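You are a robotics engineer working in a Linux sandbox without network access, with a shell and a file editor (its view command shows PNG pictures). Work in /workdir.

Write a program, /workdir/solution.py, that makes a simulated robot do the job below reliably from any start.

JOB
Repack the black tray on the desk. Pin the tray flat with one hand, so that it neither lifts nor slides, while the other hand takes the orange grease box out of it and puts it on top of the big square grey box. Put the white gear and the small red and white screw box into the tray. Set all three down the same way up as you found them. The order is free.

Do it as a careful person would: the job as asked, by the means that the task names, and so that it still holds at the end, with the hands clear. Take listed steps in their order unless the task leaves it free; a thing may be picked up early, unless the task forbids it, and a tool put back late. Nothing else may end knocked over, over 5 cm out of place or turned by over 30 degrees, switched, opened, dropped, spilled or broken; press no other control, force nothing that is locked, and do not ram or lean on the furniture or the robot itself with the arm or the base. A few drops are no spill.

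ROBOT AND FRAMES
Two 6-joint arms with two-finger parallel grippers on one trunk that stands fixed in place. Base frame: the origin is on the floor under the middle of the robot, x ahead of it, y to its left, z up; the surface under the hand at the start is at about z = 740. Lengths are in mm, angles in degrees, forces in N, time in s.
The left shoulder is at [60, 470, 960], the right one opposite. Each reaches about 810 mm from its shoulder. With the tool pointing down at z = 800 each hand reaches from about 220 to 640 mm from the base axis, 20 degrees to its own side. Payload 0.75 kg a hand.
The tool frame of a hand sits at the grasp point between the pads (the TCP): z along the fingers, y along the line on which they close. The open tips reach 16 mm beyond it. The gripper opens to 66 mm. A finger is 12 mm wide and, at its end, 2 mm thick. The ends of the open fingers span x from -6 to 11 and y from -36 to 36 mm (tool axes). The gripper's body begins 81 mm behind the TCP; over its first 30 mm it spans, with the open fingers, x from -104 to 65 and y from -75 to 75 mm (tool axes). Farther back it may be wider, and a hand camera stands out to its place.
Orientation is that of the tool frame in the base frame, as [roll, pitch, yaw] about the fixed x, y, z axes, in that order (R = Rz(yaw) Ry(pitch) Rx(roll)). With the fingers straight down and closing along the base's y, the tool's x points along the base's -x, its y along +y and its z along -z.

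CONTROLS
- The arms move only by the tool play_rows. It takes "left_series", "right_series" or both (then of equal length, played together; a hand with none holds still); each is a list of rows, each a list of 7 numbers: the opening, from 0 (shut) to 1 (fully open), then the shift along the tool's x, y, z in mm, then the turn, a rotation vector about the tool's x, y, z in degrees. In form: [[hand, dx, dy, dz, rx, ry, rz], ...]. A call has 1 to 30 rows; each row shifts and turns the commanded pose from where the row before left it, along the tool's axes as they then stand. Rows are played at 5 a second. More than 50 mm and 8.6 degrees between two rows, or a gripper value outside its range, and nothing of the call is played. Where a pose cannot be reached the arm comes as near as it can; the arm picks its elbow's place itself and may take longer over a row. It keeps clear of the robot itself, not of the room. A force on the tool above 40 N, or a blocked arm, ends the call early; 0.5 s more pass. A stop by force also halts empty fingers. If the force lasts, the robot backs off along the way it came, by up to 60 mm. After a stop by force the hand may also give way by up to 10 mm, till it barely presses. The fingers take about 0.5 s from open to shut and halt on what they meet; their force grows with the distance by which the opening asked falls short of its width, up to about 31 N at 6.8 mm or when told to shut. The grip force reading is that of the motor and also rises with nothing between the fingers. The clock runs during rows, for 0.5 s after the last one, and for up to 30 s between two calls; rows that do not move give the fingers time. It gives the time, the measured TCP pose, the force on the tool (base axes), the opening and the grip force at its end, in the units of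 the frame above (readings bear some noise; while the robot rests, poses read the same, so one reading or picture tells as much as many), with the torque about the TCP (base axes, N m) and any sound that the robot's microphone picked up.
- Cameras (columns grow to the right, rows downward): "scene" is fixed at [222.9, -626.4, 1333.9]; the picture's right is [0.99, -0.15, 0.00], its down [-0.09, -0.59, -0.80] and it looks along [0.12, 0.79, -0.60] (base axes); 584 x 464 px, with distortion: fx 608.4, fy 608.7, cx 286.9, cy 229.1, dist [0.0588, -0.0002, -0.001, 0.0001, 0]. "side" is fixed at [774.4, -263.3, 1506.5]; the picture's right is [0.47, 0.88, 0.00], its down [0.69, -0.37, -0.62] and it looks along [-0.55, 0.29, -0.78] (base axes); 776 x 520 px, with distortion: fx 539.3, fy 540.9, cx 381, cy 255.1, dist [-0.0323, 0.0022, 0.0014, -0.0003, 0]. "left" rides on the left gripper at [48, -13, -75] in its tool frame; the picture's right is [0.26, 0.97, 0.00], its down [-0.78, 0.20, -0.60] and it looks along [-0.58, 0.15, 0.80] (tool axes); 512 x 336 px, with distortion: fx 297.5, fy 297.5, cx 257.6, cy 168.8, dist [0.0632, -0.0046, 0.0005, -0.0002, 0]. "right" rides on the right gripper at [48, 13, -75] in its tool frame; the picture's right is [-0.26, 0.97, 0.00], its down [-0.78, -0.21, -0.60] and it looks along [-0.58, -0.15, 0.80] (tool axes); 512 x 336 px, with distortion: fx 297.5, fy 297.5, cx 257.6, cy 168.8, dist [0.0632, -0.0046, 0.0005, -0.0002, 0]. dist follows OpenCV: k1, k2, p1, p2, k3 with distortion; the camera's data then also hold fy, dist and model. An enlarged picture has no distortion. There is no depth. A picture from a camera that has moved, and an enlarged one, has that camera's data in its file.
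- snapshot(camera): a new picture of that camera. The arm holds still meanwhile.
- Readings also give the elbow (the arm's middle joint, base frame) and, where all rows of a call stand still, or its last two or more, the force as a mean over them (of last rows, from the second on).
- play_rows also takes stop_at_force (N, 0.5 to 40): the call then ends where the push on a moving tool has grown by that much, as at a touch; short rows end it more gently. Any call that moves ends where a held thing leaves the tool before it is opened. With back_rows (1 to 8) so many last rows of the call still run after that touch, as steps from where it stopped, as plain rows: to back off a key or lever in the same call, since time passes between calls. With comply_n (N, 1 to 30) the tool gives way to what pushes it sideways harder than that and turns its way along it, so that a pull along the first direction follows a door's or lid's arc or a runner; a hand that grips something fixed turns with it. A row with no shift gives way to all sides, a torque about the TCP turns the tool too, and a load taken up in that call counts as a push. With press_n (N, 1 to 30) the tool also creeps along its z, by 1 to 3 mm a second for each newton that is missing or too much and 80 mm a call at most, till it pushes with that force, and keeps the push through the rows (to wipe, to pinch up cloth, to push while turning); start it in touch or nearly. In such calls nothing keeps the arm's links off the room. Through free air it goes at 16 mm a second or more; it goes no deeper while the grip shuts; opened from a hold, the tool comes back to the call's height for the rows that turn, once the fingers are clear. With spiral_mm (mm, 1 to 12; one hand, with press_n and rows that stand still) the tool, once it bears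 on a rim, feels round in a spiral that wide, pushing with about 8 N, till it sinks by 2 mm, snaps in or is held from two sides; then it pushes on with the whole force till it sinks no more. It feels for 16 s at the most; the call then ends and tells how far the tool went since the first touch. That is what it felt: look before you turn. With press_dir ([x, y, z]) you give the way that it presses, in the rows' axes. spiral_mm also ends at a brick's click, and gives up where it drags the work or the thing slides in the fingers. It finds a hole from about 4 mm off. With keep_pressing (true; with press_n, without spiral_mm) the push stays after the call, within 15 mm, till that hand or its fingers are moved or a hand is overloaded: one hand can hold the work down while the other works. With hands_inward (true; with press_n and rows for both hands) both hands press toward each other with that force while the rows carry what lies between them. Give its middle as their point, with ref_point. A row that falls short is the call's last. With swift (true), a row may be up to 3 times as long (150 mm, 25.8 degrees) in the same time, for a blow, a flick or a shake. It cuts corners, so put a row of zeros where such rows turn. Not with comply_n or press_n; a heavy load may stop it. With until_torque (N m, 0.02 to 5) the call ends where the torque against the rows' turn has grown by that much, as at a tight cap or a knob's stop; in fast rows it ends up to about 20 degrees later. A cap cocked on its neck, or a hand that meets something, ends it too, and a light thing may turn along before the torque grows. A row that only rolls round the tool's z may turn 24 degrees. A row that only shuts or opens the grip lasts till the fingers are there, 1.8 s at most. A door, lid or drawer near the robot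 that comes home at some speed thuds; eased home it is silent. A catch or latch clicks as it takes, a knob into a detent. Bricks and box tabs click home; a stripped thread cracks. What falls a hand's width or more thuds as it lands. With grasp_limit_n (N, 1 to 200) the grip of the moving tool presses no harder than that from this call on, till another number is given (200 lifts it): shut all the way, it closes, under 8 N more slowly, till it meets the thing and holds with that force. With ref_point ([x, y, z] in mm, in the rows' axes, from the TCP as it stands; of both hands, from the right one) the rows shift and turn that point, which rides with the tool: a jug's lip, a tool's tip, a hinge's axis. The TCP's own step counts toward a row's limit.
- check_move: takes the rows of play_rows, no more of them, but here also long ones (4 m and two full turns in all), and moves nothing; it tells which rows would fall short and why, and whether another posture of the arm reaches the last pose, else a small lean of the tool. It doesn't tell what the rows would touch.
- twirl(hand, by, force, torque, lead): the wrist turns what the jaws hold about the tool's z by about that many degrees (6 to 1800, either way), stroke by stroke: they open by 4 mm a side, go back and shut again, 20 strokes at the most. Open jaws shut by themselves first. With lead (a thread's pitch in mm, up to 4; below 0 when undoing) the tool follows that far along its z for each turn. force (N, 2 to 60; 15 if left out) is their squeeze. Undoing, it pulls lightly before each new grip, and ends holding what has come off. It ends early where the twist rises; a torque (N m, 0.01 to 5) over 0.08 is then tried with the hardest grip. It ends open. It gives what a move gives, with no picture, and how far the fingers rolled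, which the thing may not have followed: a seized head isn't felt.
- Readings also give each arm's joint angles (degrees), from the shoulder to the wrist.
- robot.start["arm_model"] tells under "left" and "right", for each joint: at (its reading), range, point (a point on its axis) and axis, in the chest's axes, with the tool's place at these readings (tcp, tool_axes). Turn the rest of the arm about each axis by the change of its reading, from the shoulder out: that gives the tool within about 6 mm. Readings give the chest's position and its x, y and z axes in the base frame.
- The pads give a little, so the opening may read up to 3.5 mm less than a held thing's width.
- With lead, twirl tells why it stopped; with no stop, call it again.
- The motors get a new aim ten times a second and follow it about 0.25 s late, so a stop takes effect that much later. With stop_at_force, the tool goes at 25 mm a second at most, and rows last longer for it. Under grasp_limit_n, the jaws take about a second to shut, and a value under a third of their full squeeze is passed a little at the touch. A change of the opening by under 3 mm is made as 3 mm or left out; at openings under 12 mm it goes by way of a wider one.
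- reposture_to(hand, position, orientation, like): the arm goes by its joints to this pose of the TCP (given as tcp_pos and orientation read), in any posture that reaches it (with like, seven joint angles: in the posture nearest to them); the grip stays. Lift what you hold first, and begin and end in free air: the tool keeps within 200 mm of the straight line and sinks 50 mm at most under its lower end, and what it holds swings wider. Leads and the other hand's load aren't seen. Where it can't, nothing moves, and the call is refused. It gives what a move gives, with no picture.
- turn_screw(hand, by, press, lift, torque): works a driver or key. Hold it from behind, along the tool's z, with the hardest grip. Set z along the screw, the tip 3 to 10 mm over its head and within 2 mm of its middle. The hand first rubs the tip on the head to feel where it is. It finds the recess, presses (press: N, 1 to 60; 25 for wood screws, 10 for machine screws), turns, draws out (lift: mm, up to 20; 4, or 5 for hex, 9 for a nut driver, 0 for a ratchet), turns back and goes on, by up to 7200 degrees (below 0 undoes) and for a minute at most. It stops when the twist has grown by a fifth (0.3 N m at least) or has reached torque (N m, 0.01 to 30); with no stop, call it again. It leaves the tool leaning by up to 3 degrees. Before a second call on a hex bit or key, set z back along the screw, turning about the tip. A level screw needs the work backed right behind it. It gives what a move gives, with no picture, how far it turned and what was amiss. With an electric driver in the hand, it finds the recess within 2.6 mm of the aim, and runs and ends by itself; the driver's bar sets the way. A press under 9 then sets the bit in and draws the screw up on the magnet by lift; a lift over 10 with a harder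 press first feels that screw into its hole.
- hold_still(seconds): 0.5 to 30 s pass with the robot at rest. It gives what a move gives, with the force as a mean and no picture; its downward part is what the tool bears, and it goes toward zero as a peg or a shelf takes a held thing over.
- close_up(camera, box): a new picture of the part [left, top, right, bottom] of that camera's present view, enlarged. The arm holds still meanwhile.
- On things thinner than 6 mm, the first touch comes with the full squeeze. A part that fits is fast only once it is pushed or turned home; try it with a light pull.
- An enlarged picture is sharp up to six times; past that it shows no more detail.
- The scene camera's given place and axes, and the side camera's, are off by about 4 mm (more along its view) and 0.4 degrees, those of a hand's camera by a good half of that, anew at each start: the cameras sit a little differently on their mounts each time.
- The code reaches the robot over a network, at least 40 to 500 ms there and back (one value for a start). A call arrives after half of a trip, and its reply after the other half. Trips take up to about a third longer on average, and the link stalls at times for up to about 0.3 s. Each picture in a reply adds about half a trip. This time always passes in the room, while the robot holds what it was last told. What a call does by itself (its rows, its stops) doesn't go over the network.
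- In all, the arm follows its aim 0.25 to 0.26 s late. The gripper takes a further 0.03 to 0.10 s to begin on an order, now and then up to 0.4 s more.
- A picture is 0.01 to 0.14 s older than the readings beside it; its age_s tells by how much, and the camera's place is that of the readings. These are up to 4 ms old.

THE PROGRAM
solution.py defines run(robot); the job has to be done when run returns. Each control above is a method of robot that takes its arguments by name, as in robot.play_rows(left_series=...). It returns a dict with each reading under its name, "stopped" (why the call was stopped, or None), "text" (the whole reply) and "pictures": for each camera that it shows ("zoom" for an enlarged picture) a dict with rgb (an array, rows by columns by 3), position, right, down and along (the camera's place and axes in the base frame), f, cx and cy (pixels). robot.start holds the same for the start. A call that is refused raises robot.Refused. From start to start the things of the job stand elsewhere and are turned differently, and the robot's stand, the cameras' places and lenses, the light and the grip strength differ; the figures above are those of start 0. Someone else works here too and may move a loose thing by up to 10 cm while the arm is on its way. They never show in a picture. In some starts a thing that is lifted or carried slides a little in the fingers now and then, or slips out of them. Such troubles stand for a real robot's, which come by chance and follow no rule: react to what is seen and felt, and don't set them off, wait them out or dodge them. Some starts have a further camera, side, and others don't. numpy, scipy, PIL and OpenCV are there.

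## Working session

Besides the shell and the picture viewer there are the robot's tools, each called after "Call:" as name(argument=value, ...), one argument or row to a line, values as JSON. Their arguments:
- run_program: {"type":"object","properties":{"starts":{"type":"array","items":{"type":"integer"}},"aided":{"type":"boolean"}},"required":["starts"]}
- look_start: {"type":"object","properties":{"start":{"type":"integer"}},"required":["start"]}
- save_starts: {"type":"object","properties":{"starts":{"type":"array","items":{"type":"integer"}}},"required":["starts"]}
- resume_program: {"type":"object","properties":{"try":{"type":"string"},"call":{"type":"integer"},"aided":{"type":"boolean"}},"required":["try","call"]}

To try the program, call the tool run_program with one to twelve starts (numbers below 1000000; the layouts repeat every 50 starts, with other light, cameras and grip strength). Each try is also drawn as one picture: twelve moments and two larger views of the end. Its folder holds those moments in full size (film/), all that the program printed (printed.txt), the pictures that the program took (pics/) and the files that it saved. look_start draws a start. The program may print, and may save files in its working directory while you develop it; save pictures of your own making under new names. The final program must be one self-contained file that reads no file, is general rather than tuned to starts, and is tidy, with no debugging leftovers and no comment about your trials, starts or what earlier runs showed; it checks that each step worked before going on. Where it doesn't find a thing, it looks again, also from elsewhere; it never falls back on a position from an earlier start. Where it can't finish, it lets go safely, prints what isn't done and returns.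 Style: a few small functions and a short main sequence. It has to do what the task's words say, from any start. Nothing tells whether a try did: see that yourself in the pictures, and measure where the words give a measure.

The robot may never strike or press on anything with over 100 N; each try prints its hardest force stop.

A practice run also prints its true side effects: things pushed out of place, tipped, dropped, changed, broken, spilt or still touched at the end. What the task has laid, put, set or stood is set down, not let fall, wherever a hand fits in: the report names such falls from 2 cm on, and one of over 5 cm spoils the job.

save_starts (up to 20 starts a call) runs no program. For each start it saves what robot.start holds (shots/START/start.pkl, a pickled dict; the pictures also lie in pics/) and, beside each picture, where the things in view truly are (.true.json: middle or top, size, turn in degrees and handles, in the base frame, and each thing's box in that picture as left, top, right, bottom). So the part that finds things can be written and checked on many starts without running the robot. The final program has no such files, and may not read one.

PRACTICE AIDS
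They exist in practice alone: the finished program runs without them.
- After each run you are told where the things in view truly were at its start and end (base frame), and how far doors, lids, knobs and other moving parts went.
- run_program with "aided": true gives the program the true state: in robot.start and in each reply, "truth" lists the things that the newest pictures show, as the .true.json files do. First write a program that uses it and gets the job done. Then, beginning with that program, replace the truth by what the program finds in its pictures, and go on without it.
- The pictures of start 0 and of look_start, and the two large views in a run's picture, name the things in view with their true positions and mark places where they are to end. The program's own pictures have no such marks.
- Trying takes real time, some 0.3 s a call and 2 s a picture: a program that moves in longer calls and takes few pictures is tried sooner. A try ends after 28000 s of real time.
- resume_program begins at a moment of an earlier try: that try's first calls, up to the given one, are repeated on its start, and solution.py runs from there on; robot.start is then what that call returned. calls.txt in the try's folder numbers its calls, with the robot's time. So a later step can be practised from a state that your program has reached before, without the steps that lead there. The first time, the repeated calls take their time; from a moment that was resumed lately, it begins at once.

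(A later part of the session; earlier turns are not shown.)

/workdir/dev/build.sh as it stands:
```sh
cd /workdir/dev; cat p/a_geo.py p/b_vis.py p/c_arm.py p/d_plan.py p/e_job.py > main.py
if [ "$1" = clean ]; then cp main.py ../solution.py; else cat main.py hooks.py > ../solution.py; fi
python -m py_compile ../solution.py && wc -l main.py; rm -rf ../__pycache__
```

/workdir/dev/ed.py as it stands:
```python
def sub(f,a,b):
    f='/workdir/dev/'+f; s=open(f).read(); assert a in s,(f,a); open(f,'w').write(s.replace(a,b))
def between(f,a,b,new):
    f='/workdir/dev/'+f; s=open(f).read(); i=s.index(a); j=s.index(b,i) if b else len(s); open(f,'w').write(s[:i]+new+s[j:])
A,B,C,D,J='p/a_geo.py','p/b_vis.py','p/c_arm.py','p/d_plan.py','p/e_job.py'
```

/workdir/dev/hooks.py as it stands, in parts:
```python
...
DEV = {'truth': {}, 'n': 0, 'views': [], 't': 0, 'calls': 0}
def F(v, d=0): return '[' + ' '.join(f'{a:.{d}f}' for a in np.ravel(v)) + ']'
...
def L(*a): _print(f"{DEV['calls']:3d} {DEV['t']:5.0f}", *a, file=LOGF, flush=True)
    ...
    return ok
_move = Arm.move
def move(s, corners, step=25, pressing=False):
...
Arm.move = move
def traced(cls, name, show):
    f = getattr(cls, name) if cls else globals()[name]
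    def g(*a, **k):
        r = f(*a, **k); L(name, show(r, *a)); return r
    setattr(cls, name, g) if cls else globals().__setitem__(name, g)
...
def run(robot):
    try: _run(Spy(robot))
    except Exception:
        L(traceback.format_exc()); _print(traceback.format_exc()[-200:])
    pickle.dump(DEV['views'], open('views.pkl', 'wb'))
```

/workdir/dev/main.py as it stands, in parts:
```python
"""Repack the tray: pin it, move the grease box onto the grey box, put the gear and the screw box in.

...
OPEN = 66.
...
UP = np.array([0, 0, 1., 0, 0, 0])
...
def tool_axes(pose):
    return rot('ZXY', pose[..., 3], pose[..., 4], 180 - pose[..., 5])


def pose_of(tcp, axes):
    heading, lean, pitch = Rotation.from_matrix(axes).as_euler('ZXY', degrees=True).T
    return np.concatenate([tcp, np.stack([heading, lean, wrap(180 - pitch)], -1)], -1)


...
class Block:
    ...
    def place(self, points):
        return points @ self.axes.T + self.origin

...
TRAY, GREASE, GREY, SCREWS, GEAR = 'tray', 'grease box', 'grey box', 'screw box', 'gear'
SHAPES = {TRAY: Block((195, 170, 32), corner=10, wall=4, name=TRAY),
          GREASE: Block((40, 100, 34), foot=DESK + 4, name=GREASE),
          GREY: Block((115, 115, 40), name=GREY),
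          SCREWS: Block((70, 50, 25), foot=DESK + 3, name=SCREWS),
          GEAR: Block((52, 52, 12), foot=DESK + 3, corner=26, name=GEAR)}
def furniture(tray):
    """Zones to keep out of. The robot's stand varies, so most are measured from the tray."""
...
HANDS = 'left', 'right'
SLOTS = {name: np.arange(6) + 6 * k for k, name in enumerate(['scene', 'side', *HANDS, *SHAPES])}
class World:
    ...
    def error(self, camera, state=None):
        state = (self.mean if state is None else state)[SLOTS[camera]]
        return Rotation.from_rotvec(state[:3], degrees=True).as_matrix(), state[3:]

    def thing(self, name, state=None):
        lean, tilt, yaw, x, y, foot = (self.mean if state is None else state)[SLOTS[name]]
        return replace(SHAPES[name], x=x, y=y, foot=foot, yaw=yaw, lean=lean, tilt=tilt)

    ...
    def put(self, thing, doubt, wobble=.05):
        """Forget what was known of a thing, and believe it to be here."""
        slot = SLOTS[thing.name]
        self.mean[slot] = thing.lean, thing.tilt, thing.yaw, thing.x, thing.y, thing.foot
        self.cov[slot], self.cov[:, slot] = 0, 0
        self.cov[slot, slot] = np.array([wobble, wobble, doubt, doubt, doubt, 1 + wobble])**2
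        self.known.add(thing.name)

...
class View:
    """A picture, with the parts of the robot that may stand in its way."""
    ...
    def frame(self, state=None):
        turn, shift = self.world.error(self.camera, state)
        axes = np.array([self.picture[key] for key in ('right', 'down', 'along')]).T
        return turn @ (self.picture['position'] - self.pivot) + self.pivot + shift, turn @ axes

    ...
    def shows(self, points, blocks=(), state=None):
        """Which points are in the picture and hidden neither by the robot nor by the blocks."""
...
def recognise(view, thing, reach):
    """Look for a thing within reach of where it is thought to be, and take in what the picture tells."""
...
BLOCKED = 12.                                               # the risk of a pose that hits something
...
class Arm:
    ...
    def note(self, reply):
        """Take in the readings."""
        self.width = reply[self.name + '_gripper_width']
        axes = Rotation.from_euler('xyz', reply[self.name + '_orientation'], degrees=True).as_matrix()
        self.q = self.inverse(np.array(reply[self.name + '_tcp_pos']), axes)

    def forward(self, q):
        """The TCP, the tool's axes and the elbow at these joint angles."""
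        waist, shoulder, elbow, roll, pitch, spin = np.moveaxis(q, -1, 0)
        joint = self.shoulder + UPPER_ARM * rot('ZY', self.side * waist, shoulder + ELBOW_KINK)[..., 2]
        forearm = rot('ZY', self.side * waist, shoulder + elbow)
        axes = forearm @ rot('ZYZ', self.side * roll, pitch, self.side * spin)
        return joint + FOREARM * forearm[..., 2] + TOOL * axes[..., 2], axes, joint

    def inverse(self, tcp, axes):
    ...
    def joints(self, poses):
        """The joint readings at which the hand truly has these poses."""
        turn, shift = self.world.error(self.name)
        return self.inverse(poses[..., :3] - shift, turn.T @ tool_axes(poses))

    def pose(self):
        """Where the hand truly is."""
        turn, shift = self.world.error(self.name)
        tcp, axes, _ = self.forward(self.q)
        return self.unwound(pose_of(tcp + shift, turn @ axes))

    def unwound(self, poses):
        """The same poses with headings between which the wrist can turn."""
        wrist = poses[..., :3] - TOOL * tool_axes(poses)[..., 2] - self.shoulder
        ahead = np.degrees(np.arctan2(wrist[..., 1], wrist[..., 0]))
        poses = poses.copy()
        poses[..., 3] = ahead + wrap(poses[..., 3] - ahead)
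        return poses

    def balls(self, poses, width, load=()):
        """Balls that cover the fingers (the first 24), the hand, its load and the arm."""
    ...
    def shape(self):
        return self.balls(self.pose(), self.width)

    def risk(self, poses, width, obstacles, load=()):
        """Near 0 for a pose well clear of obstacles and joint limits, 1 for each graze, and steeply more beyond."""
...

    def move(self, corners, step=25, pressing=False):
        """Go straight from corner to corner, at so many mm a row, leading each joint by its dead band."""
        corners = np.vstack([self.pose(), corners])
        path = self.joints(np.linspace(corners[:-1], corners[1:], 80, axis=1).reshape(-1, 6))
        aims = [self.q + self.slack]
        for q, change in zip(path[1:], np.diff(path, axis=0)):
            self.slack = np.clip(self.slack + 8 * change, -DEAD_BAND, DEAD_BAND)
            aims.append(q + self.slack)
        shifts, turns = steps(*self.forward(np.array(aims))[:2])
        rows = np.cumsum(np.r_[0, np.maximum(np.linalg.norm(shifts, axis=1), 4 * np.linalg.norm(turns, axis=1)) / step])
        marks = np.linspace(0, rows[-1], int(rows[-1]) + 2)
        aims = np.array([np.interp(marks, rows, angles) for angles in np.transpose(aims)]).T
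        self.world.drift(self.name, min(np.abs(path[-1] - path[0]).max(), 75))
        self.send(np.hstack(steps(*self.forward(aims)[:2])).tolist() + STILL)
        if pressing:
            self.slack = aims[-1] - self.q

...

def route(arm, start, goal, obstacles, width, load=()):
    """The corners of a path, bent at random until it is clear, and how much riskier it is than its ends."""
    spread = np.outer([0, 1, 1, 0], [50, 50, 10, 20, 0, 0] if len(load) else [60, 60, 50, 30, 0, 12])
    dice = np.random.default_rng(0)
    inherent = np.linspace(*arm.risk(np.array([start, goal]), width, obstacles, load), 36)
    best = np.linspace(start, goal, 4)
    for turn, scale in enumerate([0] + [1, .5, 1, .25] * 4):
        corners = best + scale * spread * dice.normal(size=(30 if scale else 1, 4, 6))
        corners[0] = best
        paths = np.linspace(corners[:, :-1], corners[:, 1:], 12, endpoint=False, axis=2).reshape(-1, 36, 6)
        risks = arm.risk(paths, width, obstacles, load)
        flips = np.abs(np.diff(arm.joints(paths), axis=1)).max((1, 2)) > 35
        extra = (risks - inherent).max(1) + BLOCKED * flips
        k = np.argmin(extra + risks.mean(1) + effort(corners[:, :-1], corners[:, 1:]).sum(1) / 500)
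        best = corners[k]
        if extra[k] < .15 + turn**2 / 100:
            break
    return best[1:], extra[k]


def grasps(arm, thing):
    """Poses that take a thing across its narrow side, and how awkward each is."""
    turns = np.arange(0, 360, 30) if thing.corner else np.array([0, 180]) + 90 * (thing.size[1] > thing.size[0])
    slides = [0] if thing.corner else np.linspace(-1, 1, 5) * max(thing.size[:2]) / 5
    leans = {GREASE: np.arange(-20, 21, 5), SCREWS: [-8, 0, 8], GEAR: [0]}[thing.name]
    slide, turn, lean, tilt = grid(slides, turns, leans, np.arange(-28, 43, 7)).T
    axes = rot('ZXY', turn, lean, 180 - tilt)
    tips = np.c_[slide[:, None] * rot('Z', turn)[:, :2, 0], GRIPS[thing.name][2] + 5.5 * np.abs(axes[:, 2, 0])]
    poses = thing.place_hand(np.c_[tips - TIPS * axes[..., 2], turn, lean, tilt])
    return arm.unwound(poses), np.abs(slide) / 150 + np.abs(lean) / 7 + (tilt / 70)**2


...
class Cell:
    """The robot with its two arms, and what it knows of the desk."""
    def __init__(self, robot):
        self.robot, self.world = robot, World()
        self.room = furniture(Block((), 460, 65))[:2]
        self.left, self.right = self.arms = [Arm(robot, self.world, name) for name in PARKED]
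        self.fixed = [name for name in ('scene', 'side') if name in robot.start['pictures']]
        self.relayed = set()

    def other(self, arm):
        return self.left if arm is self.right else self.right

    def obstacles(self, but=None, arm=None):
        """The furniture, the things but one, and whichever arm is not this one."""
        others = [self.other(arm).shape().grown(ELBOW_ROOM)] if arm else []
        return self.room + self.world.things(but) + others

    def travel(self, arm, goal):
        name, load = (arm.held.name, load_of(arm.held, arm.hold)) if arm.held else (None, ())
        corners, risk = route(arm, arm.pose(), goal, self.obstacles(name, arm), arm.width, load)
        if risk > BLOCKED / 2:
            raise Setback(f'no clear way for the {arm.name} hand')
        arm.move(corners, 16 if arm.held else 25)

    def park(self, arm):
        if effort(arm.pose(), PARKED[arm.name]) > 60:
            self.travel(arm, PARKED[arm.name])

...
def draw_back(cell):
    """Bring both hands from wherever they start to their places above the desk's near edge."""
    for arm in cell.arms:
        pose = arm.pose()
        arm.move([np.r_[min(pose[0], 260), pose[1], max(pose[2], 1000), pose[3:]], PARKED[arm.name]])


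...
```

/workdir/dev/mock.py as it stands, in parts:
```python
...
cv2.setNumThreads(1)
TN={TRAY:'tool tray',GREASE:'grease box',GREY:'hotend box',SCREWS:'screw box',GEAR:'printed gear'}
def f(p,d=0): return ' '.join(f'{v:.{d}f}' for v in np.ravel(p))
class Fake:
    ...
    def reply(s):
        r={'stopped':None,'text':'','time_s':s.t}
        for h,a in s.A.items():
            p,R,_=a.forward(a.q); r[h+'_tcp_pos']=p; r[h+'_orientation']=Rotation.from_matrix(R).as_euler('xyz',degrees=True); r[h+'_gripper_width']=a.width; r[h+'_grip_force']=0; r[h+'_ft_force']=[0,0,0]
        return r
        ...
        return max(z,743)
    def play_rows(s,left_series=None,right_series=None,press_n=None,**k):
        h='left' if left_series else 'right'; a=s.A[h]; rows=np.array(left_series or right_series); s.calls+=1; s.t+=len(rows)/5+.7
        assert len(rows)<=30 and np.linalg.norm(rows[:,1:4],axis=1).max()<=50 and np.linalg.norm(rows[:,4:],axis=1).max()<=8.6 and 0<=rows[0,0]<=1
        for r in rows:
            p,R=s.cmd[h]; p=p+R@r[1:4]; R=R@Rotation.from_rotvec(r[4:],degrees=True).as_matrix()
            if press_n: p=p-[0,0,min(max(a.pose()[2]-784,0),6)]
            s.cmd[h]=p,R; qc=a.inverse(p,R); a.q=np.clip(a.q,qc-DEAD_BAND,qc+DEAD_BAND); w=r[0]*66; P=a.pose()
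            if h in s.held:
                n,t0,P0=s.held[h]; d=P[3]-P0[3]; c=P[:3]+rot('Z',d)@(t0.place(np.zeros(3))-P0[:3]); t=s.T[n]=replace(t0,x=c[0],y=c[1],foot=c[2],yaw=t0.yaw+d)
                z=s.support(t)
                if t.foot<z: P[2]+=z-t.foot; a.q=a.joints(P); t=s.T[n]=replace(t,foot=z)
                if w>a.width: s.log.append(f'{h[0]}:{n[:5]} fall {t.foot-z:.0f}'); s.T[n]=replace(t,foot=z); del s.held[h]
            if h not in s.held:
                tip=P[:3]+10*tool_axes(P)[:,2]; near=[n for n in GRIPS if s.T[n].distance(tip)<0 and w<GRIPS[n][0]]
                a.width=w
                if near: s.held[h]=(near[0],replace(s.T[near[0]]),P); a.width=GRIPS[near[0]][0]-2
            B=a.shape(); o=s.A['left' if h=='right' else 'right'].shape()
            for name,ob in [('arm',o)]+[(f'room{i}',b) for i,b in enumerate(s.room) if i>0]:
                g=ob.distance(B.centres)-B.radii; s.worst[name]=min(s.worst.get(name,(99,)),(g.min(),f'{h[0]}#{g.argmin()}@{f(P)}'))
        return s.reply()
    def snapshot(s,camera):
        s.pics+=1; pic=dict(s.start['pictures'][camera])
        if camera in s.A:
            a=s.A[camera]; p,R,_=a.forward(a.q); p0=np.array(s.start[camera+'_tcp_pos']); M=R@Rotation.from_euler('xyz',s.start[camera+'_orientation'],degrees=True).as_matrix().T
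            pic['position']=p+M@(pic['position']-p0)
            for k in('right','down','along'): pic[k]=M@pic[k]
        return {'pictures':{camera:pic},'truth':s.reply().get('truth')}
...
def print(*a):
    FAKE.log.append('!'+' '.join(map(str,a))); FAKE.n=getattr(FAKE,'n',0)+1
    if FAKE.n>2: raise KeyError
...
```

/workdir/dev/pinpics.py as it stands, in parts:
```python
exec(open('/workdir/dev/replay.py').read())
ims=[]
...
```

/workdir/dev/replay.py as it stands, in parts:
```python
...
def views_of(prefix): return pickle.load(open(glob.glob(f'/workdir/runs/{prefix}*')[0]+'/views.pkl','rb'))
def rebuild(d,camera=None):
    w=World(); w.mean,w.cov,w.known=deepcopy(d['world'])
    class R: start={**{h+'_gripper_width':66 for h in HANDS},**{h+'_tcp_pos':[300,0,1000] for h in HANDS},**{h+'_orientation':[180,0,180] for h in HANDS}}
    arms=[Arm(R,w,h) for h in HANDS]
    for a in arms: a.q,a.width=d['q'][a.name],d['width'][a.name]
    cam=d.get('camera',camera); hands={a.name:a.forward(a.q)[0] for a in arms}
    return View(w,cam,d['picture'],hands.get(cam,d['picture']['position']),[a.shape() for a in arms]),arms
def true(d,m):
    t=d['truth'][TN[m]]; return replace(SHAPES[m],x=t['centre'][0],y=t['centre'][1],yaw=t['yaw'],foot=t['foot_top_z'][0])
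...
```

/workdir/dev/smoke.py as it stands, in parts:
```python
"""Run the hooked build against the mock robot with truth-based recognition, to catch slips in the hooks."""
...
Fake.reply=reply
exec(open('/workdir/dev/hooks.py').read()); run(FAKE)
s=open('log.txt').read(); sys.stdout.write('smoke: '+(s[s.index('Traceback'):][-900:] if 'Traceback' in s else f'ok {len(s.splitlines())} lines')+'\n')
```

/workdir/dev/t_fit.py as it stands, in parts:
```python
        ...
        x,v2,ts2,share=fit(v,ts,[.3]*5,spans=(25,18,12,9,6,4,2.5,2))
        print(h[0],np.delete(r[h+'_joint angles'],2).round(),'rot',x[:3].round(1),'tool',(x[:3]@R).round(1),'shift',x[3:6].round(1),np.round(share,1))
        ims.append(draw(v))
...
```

View /workdir/dev/v.png

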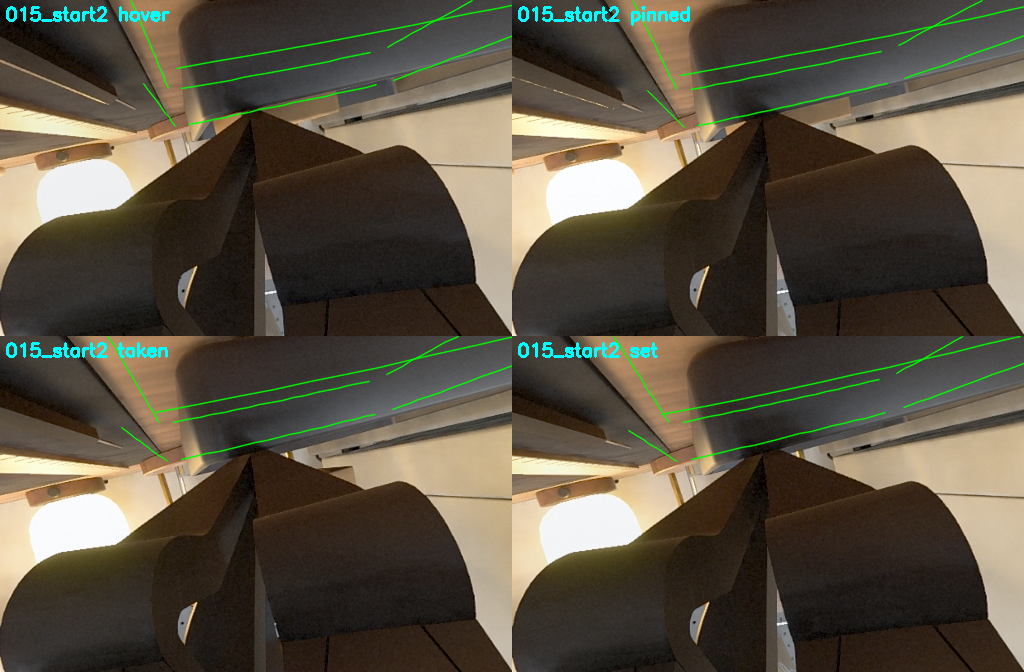

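```bash
cd /workdir/dev; export OMP_NUM_THREADS=1 OPENBLAS_NUM_THREADS=1; python - <<'E'
from ed import *
between(C,"    def pose(self):","    def unwound(",'''    def poses(self, q):
        """Where the hand truly is at these joint readings."""
        turn, shift = self.world.error(self.name)
        tcp, axes, _ = self.forward(q)
        return self.unwound(pose_of(tcp + shift, turn @ axes))

    def pose(self):
        return self.poses(self.q)

''')
between(C,"    def move(self, corners","        aims = [self.q",'''    def move(self, corners, step=25, pressing=False):
        """Go straight from corner to corner."""
        corners = np.vstack([self.pose(), corners])
        self.follow(np.linspace(corners[:-1], corners[1:], 80, axis=1).reshape(-1, 6), step, pressing)

    def follow(self, poses, step, pressing=False):
        """Go along a path at so many mm a row, leading each joint by its dead band."""
        path = self.joints(poses)
''')
between(D,"def route(","def grasps(",'''def route(arm, start, goal, obstacles, width, load=()):
    """A path, bent at random until it is clear, and how much riskier it is than its ends.

    A load goes in straight lines, so that it stays level; an empty hand goes by its joints.
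    """
    ends, dice = np.array([start, goal]), np.random.default_rng(0)
    inherent = np.linspace(*arm.risk(ends, width, obstacles, load), 37)
    spread = np.outer([0, 1, 1, 0], [50, 50, 10, 20, 0, 0] if len(load) else [8, 8, 10, 15, 15, 25])
    best = np.linspace(*(ends if len(load) else arm.joints(ends)), 4)
    blend = np.array([np.interp(np.linspace(0, 3, 37), range(4), corner) for corner in np.eye(4)]).T
    for turn, scale in enumerate([0] + [1, .5, 1, .25] * 4):
        corners = best + scale * spread * dice.normal(size=(30 if scale else 1, 4, 6))
        corners[0] = best
        paths = blend @ corners if len(load) else arm.poses(blend @ corners)
        risks, strides = arm.risk(paths, width, obstacles, load), np.abs(np.diff(arm.joints(paths), axis=1))
        extra = (risks - inherent).max(1) + BLOCKED * (strides.max((1, 2)) > 35)
        k = np.argmin(extra + risks.mean(1) + strides.sum((1, 2)) / 500)
        best = corners[k]
        if extra[k] < .15 + turn**2 / 100:
            break
    return paths[k], extra[k]


''')
sub(A,"""    heading, lean, pitch = Rotation.from_matrix(axes).as_euler('ZXY', degrees=True).T
""","""    heading, lean, pitch = Rotation.from_matrix(axes.reshape(-1, 3, 3)).as_euler('ZXY', degrees=True).T.reshape(3, *tcp.shape[:-1])
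""")
sub(J,"corners, risk = route(","path, risk = route(")
sub(J,"arm.move(corners, 16 if arm.held else 25)","arm.follow(path, 16 if arm.held else 25)")
s=open('hooks.py').read()
a=s.index("_move = Arm.move"); b=s.index("def traced")
s=s[:a]+'''_move = Arm.follow
def move(s, poses, step, pressing=False):
    goal = poses[-1]
    _move(s, poses, step, pressing); r = DEV['reply']
    L('  move', s.name[0], F(goal), 'off', F(s.pose() - goal, 1), 'F', F(r[s.name + '_ft_force']), 'w %.1f' % s.width, 'P' * pressing)
Arm.follow = move
'''+s[b:]
open('hooks.py','w').write(s)
E
sh build.sh; python smoke.py; time python mock.py 7 32 13 27
cat > exp4.py <<'E'

import pickle
def run(robot):
    TN = {TRAY: 'tool tray', GREASE: 'grease box', GREY: 'hotend box', SCREWS: 'screw box', GEAR: 'printed gear'}
    tr = {t['name']: t for t in robot.start['truth'] if 'centre' in t}; last = {}
    class R:
        start = robot.start; snapshot = robot.snapshot
        def play_rows(**k):
            r = robot.play_rows(**k); last.update(r); h = 'left' if 'left_series' in k else 'right'; p, A = cmd[h]
            for row in k[h + '_series']: p = p + A @ row[1:4]; A = A @ Rotation.from_rotvec(row[4:], degrees=True).as_matrix()
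            cmd[h] = p, A; return r
    cell = Cell(R); cmd = {a.name: a.forward(a.q)[:2] for a in cell.arms}
    for m, k in TN.items(): cell.world.put(replace(SHAPES[m], x=tr[k]['centre'][0], y=tr[k]['centre'][1], yaw=tr[k]['yaw']), .3)
    cell.room = furniture(cell.world.thing(TRAY)); draw_back(cell); dice = np.random.default_rng(1); out = []
    boxes = [cell.world.thing(m) for m in (GREY, SCREWS, GREASE, GEAR)]; pts = np.array([b.place(b.corners()[1::2]) for b in boxes])
    for arm in cell.arms:
        cell.park(cell.other(arm)); n = 4000
        P = np.c_[np.zeros((n, 3)), dice.uniform(-180, 180, n), dice.uniform(-60, 60, n), dice.uniform(-45, 45, n)]
        seen = [48, 13 * arm.side, -75] + dice.uniform(230, 340, (n, 1)) * [-.42, -.11 * arm.side, .9]
        P[:, :3] = pts.mean(1)[dice.integers(0, 3, n)] - (tool_axes(P) @ seen[..., None])[..., 0]; P = arm.unwound(P)
        P = P[(arm.risk(P - 15 * UP, OPEN, cell.obstacles(arm=arm)) < .25) & (P[:, 2] > 840)]
        pic = robot.start['pictures'][arm.name]; p0 = np.array(robot.start[arm.name + '_tcp_pos']); A0 = Rotation.from_euler('xyz', robot.start[arm.name + '_orientation'], degrees=True).as_matrix(); good = []
        for p in P:
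            M = tool_axes(p) @ A0.T; q = dict(pic, position=p[:3] + M @ (pic['position'] - p0), rgb=pic['rgb'][:, :], **{k: M @ pic[k] for k in ('right', 'down', 'along')})
            v = View(cell.world, arm.name, q, p[:3], [arm.balls(p, OPEN)])
            if (v.shows(pts).mean(1)[:3] > .7).sum() >= 2 and q['along'][2] < -.45: good.append(p)
        good = np.array(good); Q = arm.joints(good) * [1, 1, 1, 1, 1.5, .5]; pick = [0]
        while len(pick) < min(14, len(good)): pick.append(cdist(Q, Q[pick]).min(1).argmax())
        for p in good[sorted(pick, key=lambda k: Q[k, 5])]:
            try: cell.travel(arm, p)
            except Setback as e: print(e); continue
            s = robot.snapshot(camera=arm.name)
            out.append(dict(camera=arm.name, picture=s['pictures'][arm.name], world=(cell.world.mean, cell.world.cov, cell.world.known), q={a.name: a.q for a in cell.arms}, width={a.name: a.width for a in cell.arms},
                            truth={**tr, **{t['name']: t for t in s['truth'] if 'centre' in t}}, cmd=arm.inverse(*cmd[arm.name]), F=last[arm.name + '_ft_force'], T=last[arm.name + '_torque'], joints=last[arm.name + '_joint angles']))
    pickle.dump(out, open('views.pkl', 'wb'))
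E
cat main.py exp4.py > ../solution.py
```

```text
1009 main.py
smoke: ok 103 lines
 7 ok  | l 4.2 [-0 0 7]>-42 pin[-82 -92 -102 42 -31] | l 1.4 [-72 0 21]>30 | r 1.3 [65 0 -14]>-90 | l 1.6 [-60 0 7]>-75 | 196s 88c 22p cpu9 
32 ok  | l 5.6 [0 -10 21]>56 pin[-75 -90 22 42 31] | l 1.4 [-85 0 28]>15 | r 1.1 [60 0 -7]>0 | l 2.1 [60 0 -21]>120 | 189s 86c 22p cpu13 room3:2(l#29@390 159 997 -27 1 10)
13 BAD NO right grease box 0.11 NO right grease box 0.11 !the right hand cannot see the grease box NO right grease box 0.11 NO right grease box 0.11 !the right hand cannot see the grease box NO right grease box 0.11 NO right grease box 0.11 !the right hand cannot see the grease box | 49s 16c 16p cpu1 room3:2(l#39@328 233 991 -0 0 -0)
27 ok  | l 5.7 [91 -20 7]>41 pin[-61 -72 1 50 0] | l 1.5 [-19 0 7]>16 | l 2.7 [-95 0 28]>-44 | 140s 66c 17p cpu8 
real	0m18.307s
user	0m30.148s
sys	0m0.738s
```

Call:
run_program(
  starts=[2,7,3],
  aided=true,
)

```text
start 2: the program ran to its end; ended at 153 s after 62 calls; force stops 1, the hardest at 40 N; side effects: none; picture: runs/016_start2/film.png
truly, at the start (base frame, mm): tool tray middle [490.0, 117.0, 756.0], turned -90.0 degrees; grease box middle [480.0, 55.0, 761.0], turned -90.0 degrees; hotend box middle [322.0, 211.0, 760.0], turned 12.0 degrees; printed gear middle [364.0, -84.0, 753.0], turned -90.0 degrees; tool tray top [490.0, 117.0, 744.0], turned -90.0 degrees; screw box middle [276.0, -57.0, 755.0], turned -114.0 degrees; printer door middle [425.0, 410.0, 1046.0], turned to 0.0 degrees (shut 0.0, open 115.0); bodkin middle [450.0, -14.0, 747.0], turned 5.0 degrees; printer stop button middle [423.0, 405.0, 821.0], slid to -0.0 (shut 0.0, open 3.0); ruler middle [530.0, -55.0, 745.0], turned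 -86.0 degrees; printer start button middle [423.0, 445.0, 821.0], slid to -0.0 (shut 0.0, open 3.0); decanter middle [685.0, 76.0, 999.0], turned -75.0 degrees; build plate middle [594.0, 425.0, 916.0], turned -90.0 degrees; desk vise crank middle [610.0, -324.0, 933.0], turned to 0.0 degrees (shut 0.0, open 360.0); printer heated bed middle [627.0, 425.0, 908.0], slid to -0.0 (shut 0.0, open 252.0); whisky stand middle [685.0, 76.0, 822.0], turned -90.0 degrees
truly, at the end (base frame, mm): tool tray middle [490.0, 117.0, 756.0], turned -90.0 degrees; grease box middle [480.0, 55.0, 761.0], turned -90.0 degrees; hotend box middle [322.0, 211.0, 760.0], turned 12.0 degrees; printed gear middle [364.0, -84.0, 753.0], turned -90.0 degrees; tool tray top [490.0, 117.0, 744.0], turned -90.0 degrees; screw box middle [276.0, -57.0, 755.0], turned -114.0 degrees; printer door middle [425.0, 410.0, 1046.0], turned to 0.0 degrees (shut 0.0, open 115.0); bodkin middle [450.0, -14.0, 747.0], turned 5.0 degrees; printer stop button middle [423.0, 405.0, 821.0], slid to -0.0 (shut 0.0, open 3.0); printer start button middle [423.0, 445.0, 821.0], slid to -0.0 (shut 0.0, open 3.0); printer model dial middle [413.0, 510.0, 818.0], turned to -60.0 degrees (shut -60.0, open 60.0); ruler middle [530.0, -55.0, 745.0], turned -86.0 degrees; build plate middle [594.0, 425.0, 916.0], turned -90.0 degrees; printer heated bed middle [627.0, 425.0, 908.0], slid to -0.0 (shut 0.0, open 252.0); whisky glass middle [649.0, 46.0, 799.0], turned -90.0 degrees
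truly, parts that move: printer door turns from 0 (shut) to 115 (open) degrees: 0 at the start, 0 to 0 on the way, 0 at the end; printer stop button slides from 0 (shut) to 3 (open) mm: -0 at the start, -0 to -0 on the way, -0 at the end; printer start button slides from 0 (shut) to 3 (open) mm: -0 at the start, -0 to -0 on the way, -0 at the end; desk vise crank turns from 0 (shut) to 360 (open) degrees: 0 at the start, 0 to 0 on the way, 0 at the end; printer heated bed slides from 0 (shut) to 252 (open) mm: -0 at the start, -0 to -0 on the way, -0 at the end; desk vise cam lever turns from 0 (shut) to 70 (open) degrees: -0 at the start, -0 to -0 on the way, -0 at the end; printer model dial turns from -60 (shut) to 60 (open) degrees: -60 at the start, -60 to -60 on the way, -60 at the end; printer power switch turns from -18 (shut) to 18 (open) degrees: -18 at the start, -18 to -18 on the way, -18 at the end
the right hand was stopped: stopped in row 7 (right hand): the force on the tool passed its limit at 40 N (the readings are from after the stop); the commanded pose is now the measured one

start 7: the program ran to its end; ended at 170 s after 63 calls; force stops 0; side effects: none; picture: runs/016_start7/film.png
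truly, at the start (base frame, mm): tool tray middle [490.0, 117.0, 756.0], turned -90.0 degrees; grease box middle [480.0, 55.0, 761.0], turned -90.0 degrees; hotend box middle [305.0, 106.0, 760.0], turned -87.0 degrees; printed gear middle [412.0, -157.0, 753.0], turned 95.0 degrees; tool tray top [490.0, 117.0, 744.0], turned -90.0 degrees; screw box middle [326.0, -65.0, 755.0], turned -72.0 degrees; bodkin middle [450.0, -14.0, 747.0], turned 5.0 degrees; printer door middle [425.0, 410.0, 1046.0], turned to 0.0 degrees (shut 0.0, open 115.0); desk vise crank middle [610.0, -324.0, 933.0], turned to 0.0 degrees (shut 0.0, open 360.0); decanter middle [685.0, 76.0, 999.0], turned -75.0 degrees; printer stop button middle [424.0, 405.0, 821.0], slid to -0.0 (shut 0.0, open 3.0); ruler middle [530.0, -55.0, 745.0], turned -86.0 degrees; decanter stopper middle [685.0, 78.0, 1104.0], turned -75.0 degrees; whisky glass middle [649.0, 46.0, 799.0], turned -90.0 degrees; whisky stand middle [685.0, 76.0, 822.0], turned -90.0 degrees; printer start button middle [424.0, 445.0, 821.0], slid to -0.0 (shut 0.0, open 3.0)
truly, at the end (base frame, mm): tool tray middle [490.0, 117.0, 756.0], turned -90.0 degrees; grease box middle [480.0, 55.0, 761.0], turned -90.0 degrees; hotend box middle [305.0, 106.0, 760.0], turned -87.0 degrees; printed gear middle [412.0, -157.0, 753.0], turned 95.0 degrees; tool tray top [490.0, 117.0, 744.0], turned -90.0 degrees; screw box middle [326.0, -65.0, 755.0], turned -72.0 degrees; bodkin middle [450.0, -14.0, 747.0], turned 5.0 degrees; printer door middle [425.0, 410.0, 1046.0], turned to 0.0 degrees (shut 0.0, open 115.0); ruler middle [530.0, -55.0, 745.0], turned -86.0 degrees; decanter middle [685.0, 76.0, 999.0], turned -75.0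 degrees; whisky glass middle [649.0, 46.0, 799.0], turned -90.0 degrees; printer stop button middle [424.0, 405.0, 821.0], slid to -0.0 (shut 0.0, open 3.0); whisky stand middle [685.0, 76.0, 822.0], turned -90.0 degrees; printer start button middle [424.0, 445.0, 821.0], slid to -0.0 (shut 0.0, open 3.0); decanter stopper middle [685.0, 78.0, 1104.0], turned -75.0 degrees; printer model dial middle [413.0, 510.0, 818.0], turned to -60.0 degrees (shut -60.0, open 60.0)
truly, parts that move: printer door turns from 0 (shut) to 115 (open) degrees: 0 at the start, 0 to 0 on the way, 0 at the end; desk vise crank turns from 0 (shut) to 360 (open) degrees: 0 at the start, 0 to 0 on the way, 0 at the end; printer stop button slides from 0 (shut) to 3 (open) mm: -0 at the start, -0 to -0 on the way, -0 at the end; printer start button slides from 0 (shut) to 3 (open) mm: -0 at the start, -0 to -0 on the way, -0 at the end; printer model dial turns from -60 (shut) to 60 (open) degrees: -60 at the start, -60 to -60 on the way, -60 at the end; printer power switch turns from -18 (shut) to 18 (open) degrees: -18 at the start, -18 to -18 on the way, -18 at the end; printer heated bed slides from 0 (shut) to 252 (open) mm: -0 at the start, -0 to -0 on the way, -0 at the end; desk vise cam lever turns from 0 (shut) to 70 (open) degrees: -0 at the start, -0 to -0 on the way, -0 at the end

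start 3: the program ran to its end; ended at 181 s after 64 calls; force stops 0; side effects: none; picture: runs/016_start3/film.png
truly, at the start (base frame, mm): tool tray middle [490.0, 117.0, 756.0], turned -90.0 degrees; grease box middle [480.0, 55.0, 761.0], turned -90.0 degrees; hotend box middle [277.0, 152.0, 760.0], turned 134.0 degrees; printed gear middle [288.0, -137.0, 753.0], turned -167.0 degrees; tool tray top [490.0, 117.0, 744.0], turned -90.0 degrees; screw box middle [318.0, -20.0, 755.0], turned -5.0 degrees; printer door middle [425.0, 410.0, 1046.0], turned to 0.0 degrees (shut 0.0, open 115.0); bodkin middle [450.0, -14.0, 747.0], turned 5.0 degrees; ruler middle [530.0, -55.0, 745.0], turned -86.0 degrees; desk vise crank middle [610.0, -324.0, 933.0], turned to 0.0 degrees (shut 0.0, open 360.0); printer model dial middle [413.0, 510.0, 818.0], turned to -60.0 degrees (shut -60.0, open 60.0); build plate middle [594.0, 425.0, 916.0], turned -90.0 degrees; decanter middle [685.0, 76.0, 999.0], turned -75.0 degrees; desk vise cam lever middle [626.0, -356.0, 904.0], turned to -0.0 degrees (shut 0.0, open 70.0); printer heated bed middle [627.0, 425.0, 908.0], slid to -0.0 (shut 0.0, open 252.0); whisky glass middle [649.0, 46.0, 799.0], turned -90.0 degrees
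truly, at the end (base frame, mm): tool tray middle [490.0, 117.0, 756.0], turned -90.0 degrees; grease box middle [480.0, 55.0, 761.0], turned -90.0 degrees; hotend box middle [277.0, 152.0, 760.0], turned 134.0 degrees; printed gear middle [288.0, -137.0, 753.0], turned -167.0 degrees; tool tray top [490.0, 117.0, 744.0], turned -90.0 degrees; screw box middle [318.0, -20.0, 755.0], turned -5.0 degrees; printer door middle [425.0, 410.0, 1046.0], turned to 0.0 degrees (shut 0.0, open 115.0); bodkin middle [450.0, -14.0, 747.0], turned 5.0 degrees
truly, parts that move: printer door turns from 0 (shut) to 115 (open) degrees: 0 at the start, 0 to 0 on the way, 0 at the end; desk vise crank turns from 0 (shut) to 360 (open) degrees: 0 at the start, 0 to 0 on the way, 0 at the end; printer model dial turns from -60 (shut) to 60 (open) degrees: -60 at the start, -60 to -60 on the way, -60 at the end; desk vise cam lever turns from 0 (shut) to 70 (open) degrees: -0 at the start, -0 to -0 on the way, -0 at the end; printer heated bed slides from 0 (shut) to 252 (open) mm: -0 at the start, -0 to -0 on the way, -0 at the end; printer stop button slides from 0 (shut) to 3 (open) mm: -0 at the start, -0 to -0 on the way, -0 at the end; printer start button slides from 0 (shut) to 3 (open) mm: -0 at the start, -0 to -0 on the way, -0 at the end; salt lamp button slides from 0 (shut) to 3 (open) mm: -0 at the start, -0 to -0 on the way, -0 at the end
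```

```bash
cd /workdir/dev; export OMP_NUM_THREADS=1 OPENBLAS_NUM_THREADS=1; grep -n -B3 -A2 -i stop ../runs/016_start2/calls.txt | cut -c1-250 | head -12; cat > t_cal.py <<'E'
exec(open('/workdir/dev/replay.py').read())
from multiprocessing import Pool
def one(a):
    p,k=a; d=VV[p][k]; d=dict(d); v,arms=rebuild(d); w=v.world; n=0; cam=d['camera']; arm=arms[HANDS.index(cam)]
    w.cov[SLOTS[cam],SLOTS[cam]]=np.repeat([6.,15],3)**2
    for m in TN: w.put(true(d,m),.3); w.cov[SLOTS[m][5],SLOTS[m][5]]=.04
    for m in sorted((GREY,SCREWS,GREASE),key=lambda m:-v.shows(w.thing(m).place(w.thing(m).corners())).mean()):
        t=w.thing(m); keep=deepcopy((w.mean,w.cov,w.known))
        if v.shows(t.place(t.corners()[1::2])).mean()>.5 and recognise(v,t,25 if n else 60):
            if w.cov[SLOTS[m][3],SLOTS[m][3]]<1: n+=1
            else: w.mean,w.cov,w.known=keep
    eye,ax=v.frame(); return dict(run=p,hand=cam,n=n,q=arm.q,cmd=d['cmd'],F=d['F'],T=d['T'],err=w.mean[SLOTS[cam]],cov=w.cov[np.ix_(SLOTS[cam],SLOTS[cam])],pose=pose_of(*arm.forward(arm.q)[:2]),joints=d['joints'])
VV={p:views_of(p) for p in ('016_start2','016_start7','016_start3')}
R=Pool(2).map(one,[(p,k) for p in VV for k in range(len(VV[p]))]); pickle.dump(R,open('cal.pkl','wb'))
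for r in R:
    if r['run'][-1]=='2': print(r['hand'][0],r['n'],r['pose'].round(),r['q'].round(),r['err'],np.sqrt(np.diag(r['cov']))[3:],r['F'])
E
python t_cal.py
```

```text
l 2 [518.  84. 979. 157.   5. -14.] [  40.   44.   39.    1.   83. -163.] [-5.2  2.9  0.1 -1.2  2.   6. ] [1.8 2.1 1.7] [-24.4, 19.4, -6.1]
l 2 [125. -76. 925.  82. -50. -11.] [  99.   35.   79.  -56.   65. -159.] [ 0.8  5.7  3.2  1.2 10.2 -6.8] [1.5 1.2 1.9] [-3.8, -22.5, -3.4]
l 1 [ 332.  360.  941. -134.   25.   11.] [   6.  -15.  134.   31.   52. -148.] [-4.4 -2.4  4.7  2.3  3.1 17.1] [2.9 1.3 2.1] [13.7, -3.8, -2.0]
l 2 [131.  51. 910.  58. -56. -24.] [  93.    6.  137. -120.   33. -112.] [ 1.3  3.5  6.  11.9 10.5 -0.1] [1.2 2.8 3.2] [0.5, -2.1, 6.9]
l 2 [ 407.  141.  963. -176.   21.  -39.] [ 52.   6. 112. -45.  31. -83.] [-3.2  4.1  3.3  1.4 10.5  0.5] [2.5 2.3 2. ] [-9.0, 11.2, -1.3]
l 2 [213.  85. 902.  51. -52. -42.] [ 55.   8. 141. 130.  39. -36.] [-1.1  1.5  6.8 21.6  8.4 10.3] [1.5 1.9 2.1] [3.4, -2.5, 5.6]
l 1 [229. 289. 908. -45.  -3.  25.] [ 45. -28. 151.   5.  33.  -3.] [-4.   2.9  4.2 -4.1 -0.5  7.8] [1.3 1.3 1.4] [8.6, -9.5, 2.1]
l 0 [125. -39. 889. -94.  43. -21.] [ 97.  56.  44. -40. 105.  10.] [0. 0. 0. 0. 0. 0.] [15. 15. 15.] [5.0, 32.4, -0.7]
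l 2 [204. 211. 933. -61.  28.  -3.] [ 78.   0. 120. -27.  74.  29.] [ -2.2   5.4   3.6 -16.2   6.5  -3.8] [0.9 1.3 1.4] [2.1, -15.8, -1.0]
l 1 [249.  43. 937.  59. -29. -42.] [ 54.   8. 119.  71.  31.  44.] [-2.7  1.7  5.7 11.2  1.4 13.9] [5.  4.3 3.6] [-5.6, 7.2, 2.9]
l 2 [207.  -2. 911.  45. -35. -17.] [ 72.  13. 112.   2.  17. 110.] [-1.8  3.7  4.7  6.   2.1  8.3] [1.1 2.2 1.9] [-3.9, 14.3, 0.9]
l 2 [312. 364. 978. 144.  27. -47.] [-10. -27. 148.  63.  56. 110.] [-4.6 -2.3  4.7 13.  12.4 16.7] [2.3 1.5 2.2] [12.9, 0.8, 0.0]
l 3 [ 457.   21. 1007.  109.  -14.  -15.] [ 51.  40.  42.  -8.  80. 159.] [-4.6  4.  -0.1 -3.2  1.5  4.5] [2.1 1.1 1.3] [-20.8, 26.3, -10.9]
l 2 [159. 201. 956.  38. -37.  13.] [ 92. -22. 142. -46.  50. 162.] [-0.4  5.4  3.5 -9.6  9.8 -4.4] [1.  1.5 1.7] [0.1, -13.1, 1.4]
r 2 [171. 122. 904. -43.  56.  -7.] [  88.   32.   93.  -84.   27. -163.] [-0.1  2.7 -2.4  1.9 -3.3 -2.5] [0.7 1.2 1.4] [-1.0, -17.2, 3.6]
r 2 [488. -42. 878. 176. -38. -12.] [  39.   36.   82.   35.   31. -158.] [ 2.   1.4 -2.9  7.4 -5.2  4.8] [1.1 1.3 1.5] [-16.1, -12.7, 1.2]
r 2 [542. -95. 962. 143. -18.  12.] [  32.   51.   30.   18.   87. -112.] [ 2.6  1.3 -1.1  2.5 -1.7  4.2] [1.8 2.1 2.7] [-23.9, -13.8, -5.8]
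r 2 [417. -14. 985. 165. -17. -32.] [ 61.  30.  68. -32.  62. -88.] [ 2.8  2.1 -1.1 -0.6 -4.3 -6.4] [2.7 1.5 2.1] [13.0, 22.5, 1.4]
r 2 [419. -91. 911. 119. -38.   7.] [ 49.  17. 105. -16.  20. -60.] [ 2.1  1.7 -2.6  2.7 -4.9  1.8] [1.9 1.2 1.8] [11.1, 15.1, -3.5]
r 2 [ 199. -184.  898.   35.   33.   25.] [ 50. -12. 148.  69.  24. -38.] [ 0.7  1.  -3.6  3.3 -2.4  5. ] [1.6 2.1 2.8] [8.3, 11.7, -2.7]
r 2 [ 210. -138.  916.  144.  -28.  -24.] [ 83.   2. 124. -45.  51. -26.] [ 0.2  2.  -2.7 -3.9 -4.4 -2.8] [1.2 1.8 2.6] [-0.1, -14.6, 0.1]
r 2 [ 292. -106.  954.    3.   20.  -26.] [43. 21. 88. 32. 81. 28.] [ 1.7  0.8 -2.9 -1.7  4.5  5.8] [2.1 2.9 2.3] [-13.7, -12.6, -3.0]
r 1 [129. -37. 897.  76. -44. -17.] [ 95.  42.  70. -33. 102.  29.] [  1.    2.1  -1.5   7.   -5.3 -11.6] [6.4 6.5 7.2] [3.1, -22.3, 1.4]
r 2 [225.  87. 941. -20.  48. -10.] [70. 22. 96. 36. 17. 55.] [ 1.3  2.3 -2.9  5.8 -2.6  4.8] [1.2 1.4 1.5] [0.3, 2.5, 5.5]
r 1 [140. -54. 978.  -6.  10.  12.] [ 85.   8.  98. -13.  65.  97.] [ 1.4  2.7 -1.6 -5.4 -1.1 -0.3] [4.6 6.9 4.5] [1.8, 14.3, -0.4]
r 2 [227. 147. 923. -61.  42. -24.] [ 78.  34.  78. -28.  24. 151.] [ 1.   2.7 -2.2  2.4 -1.6  1.5] [0.9 1.2 1.2] [-4.0, -18.5, 1.2]
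r 1 [143. 198. 926. -48.  51.   7.] [ 95.  57.  36. -48.  66. 158.] [ 1.3  2.7 -1.2  2.3 -1.9 -4. ] [5.8 7.4 7.7] [4.4, -36.0, -1.0]
```

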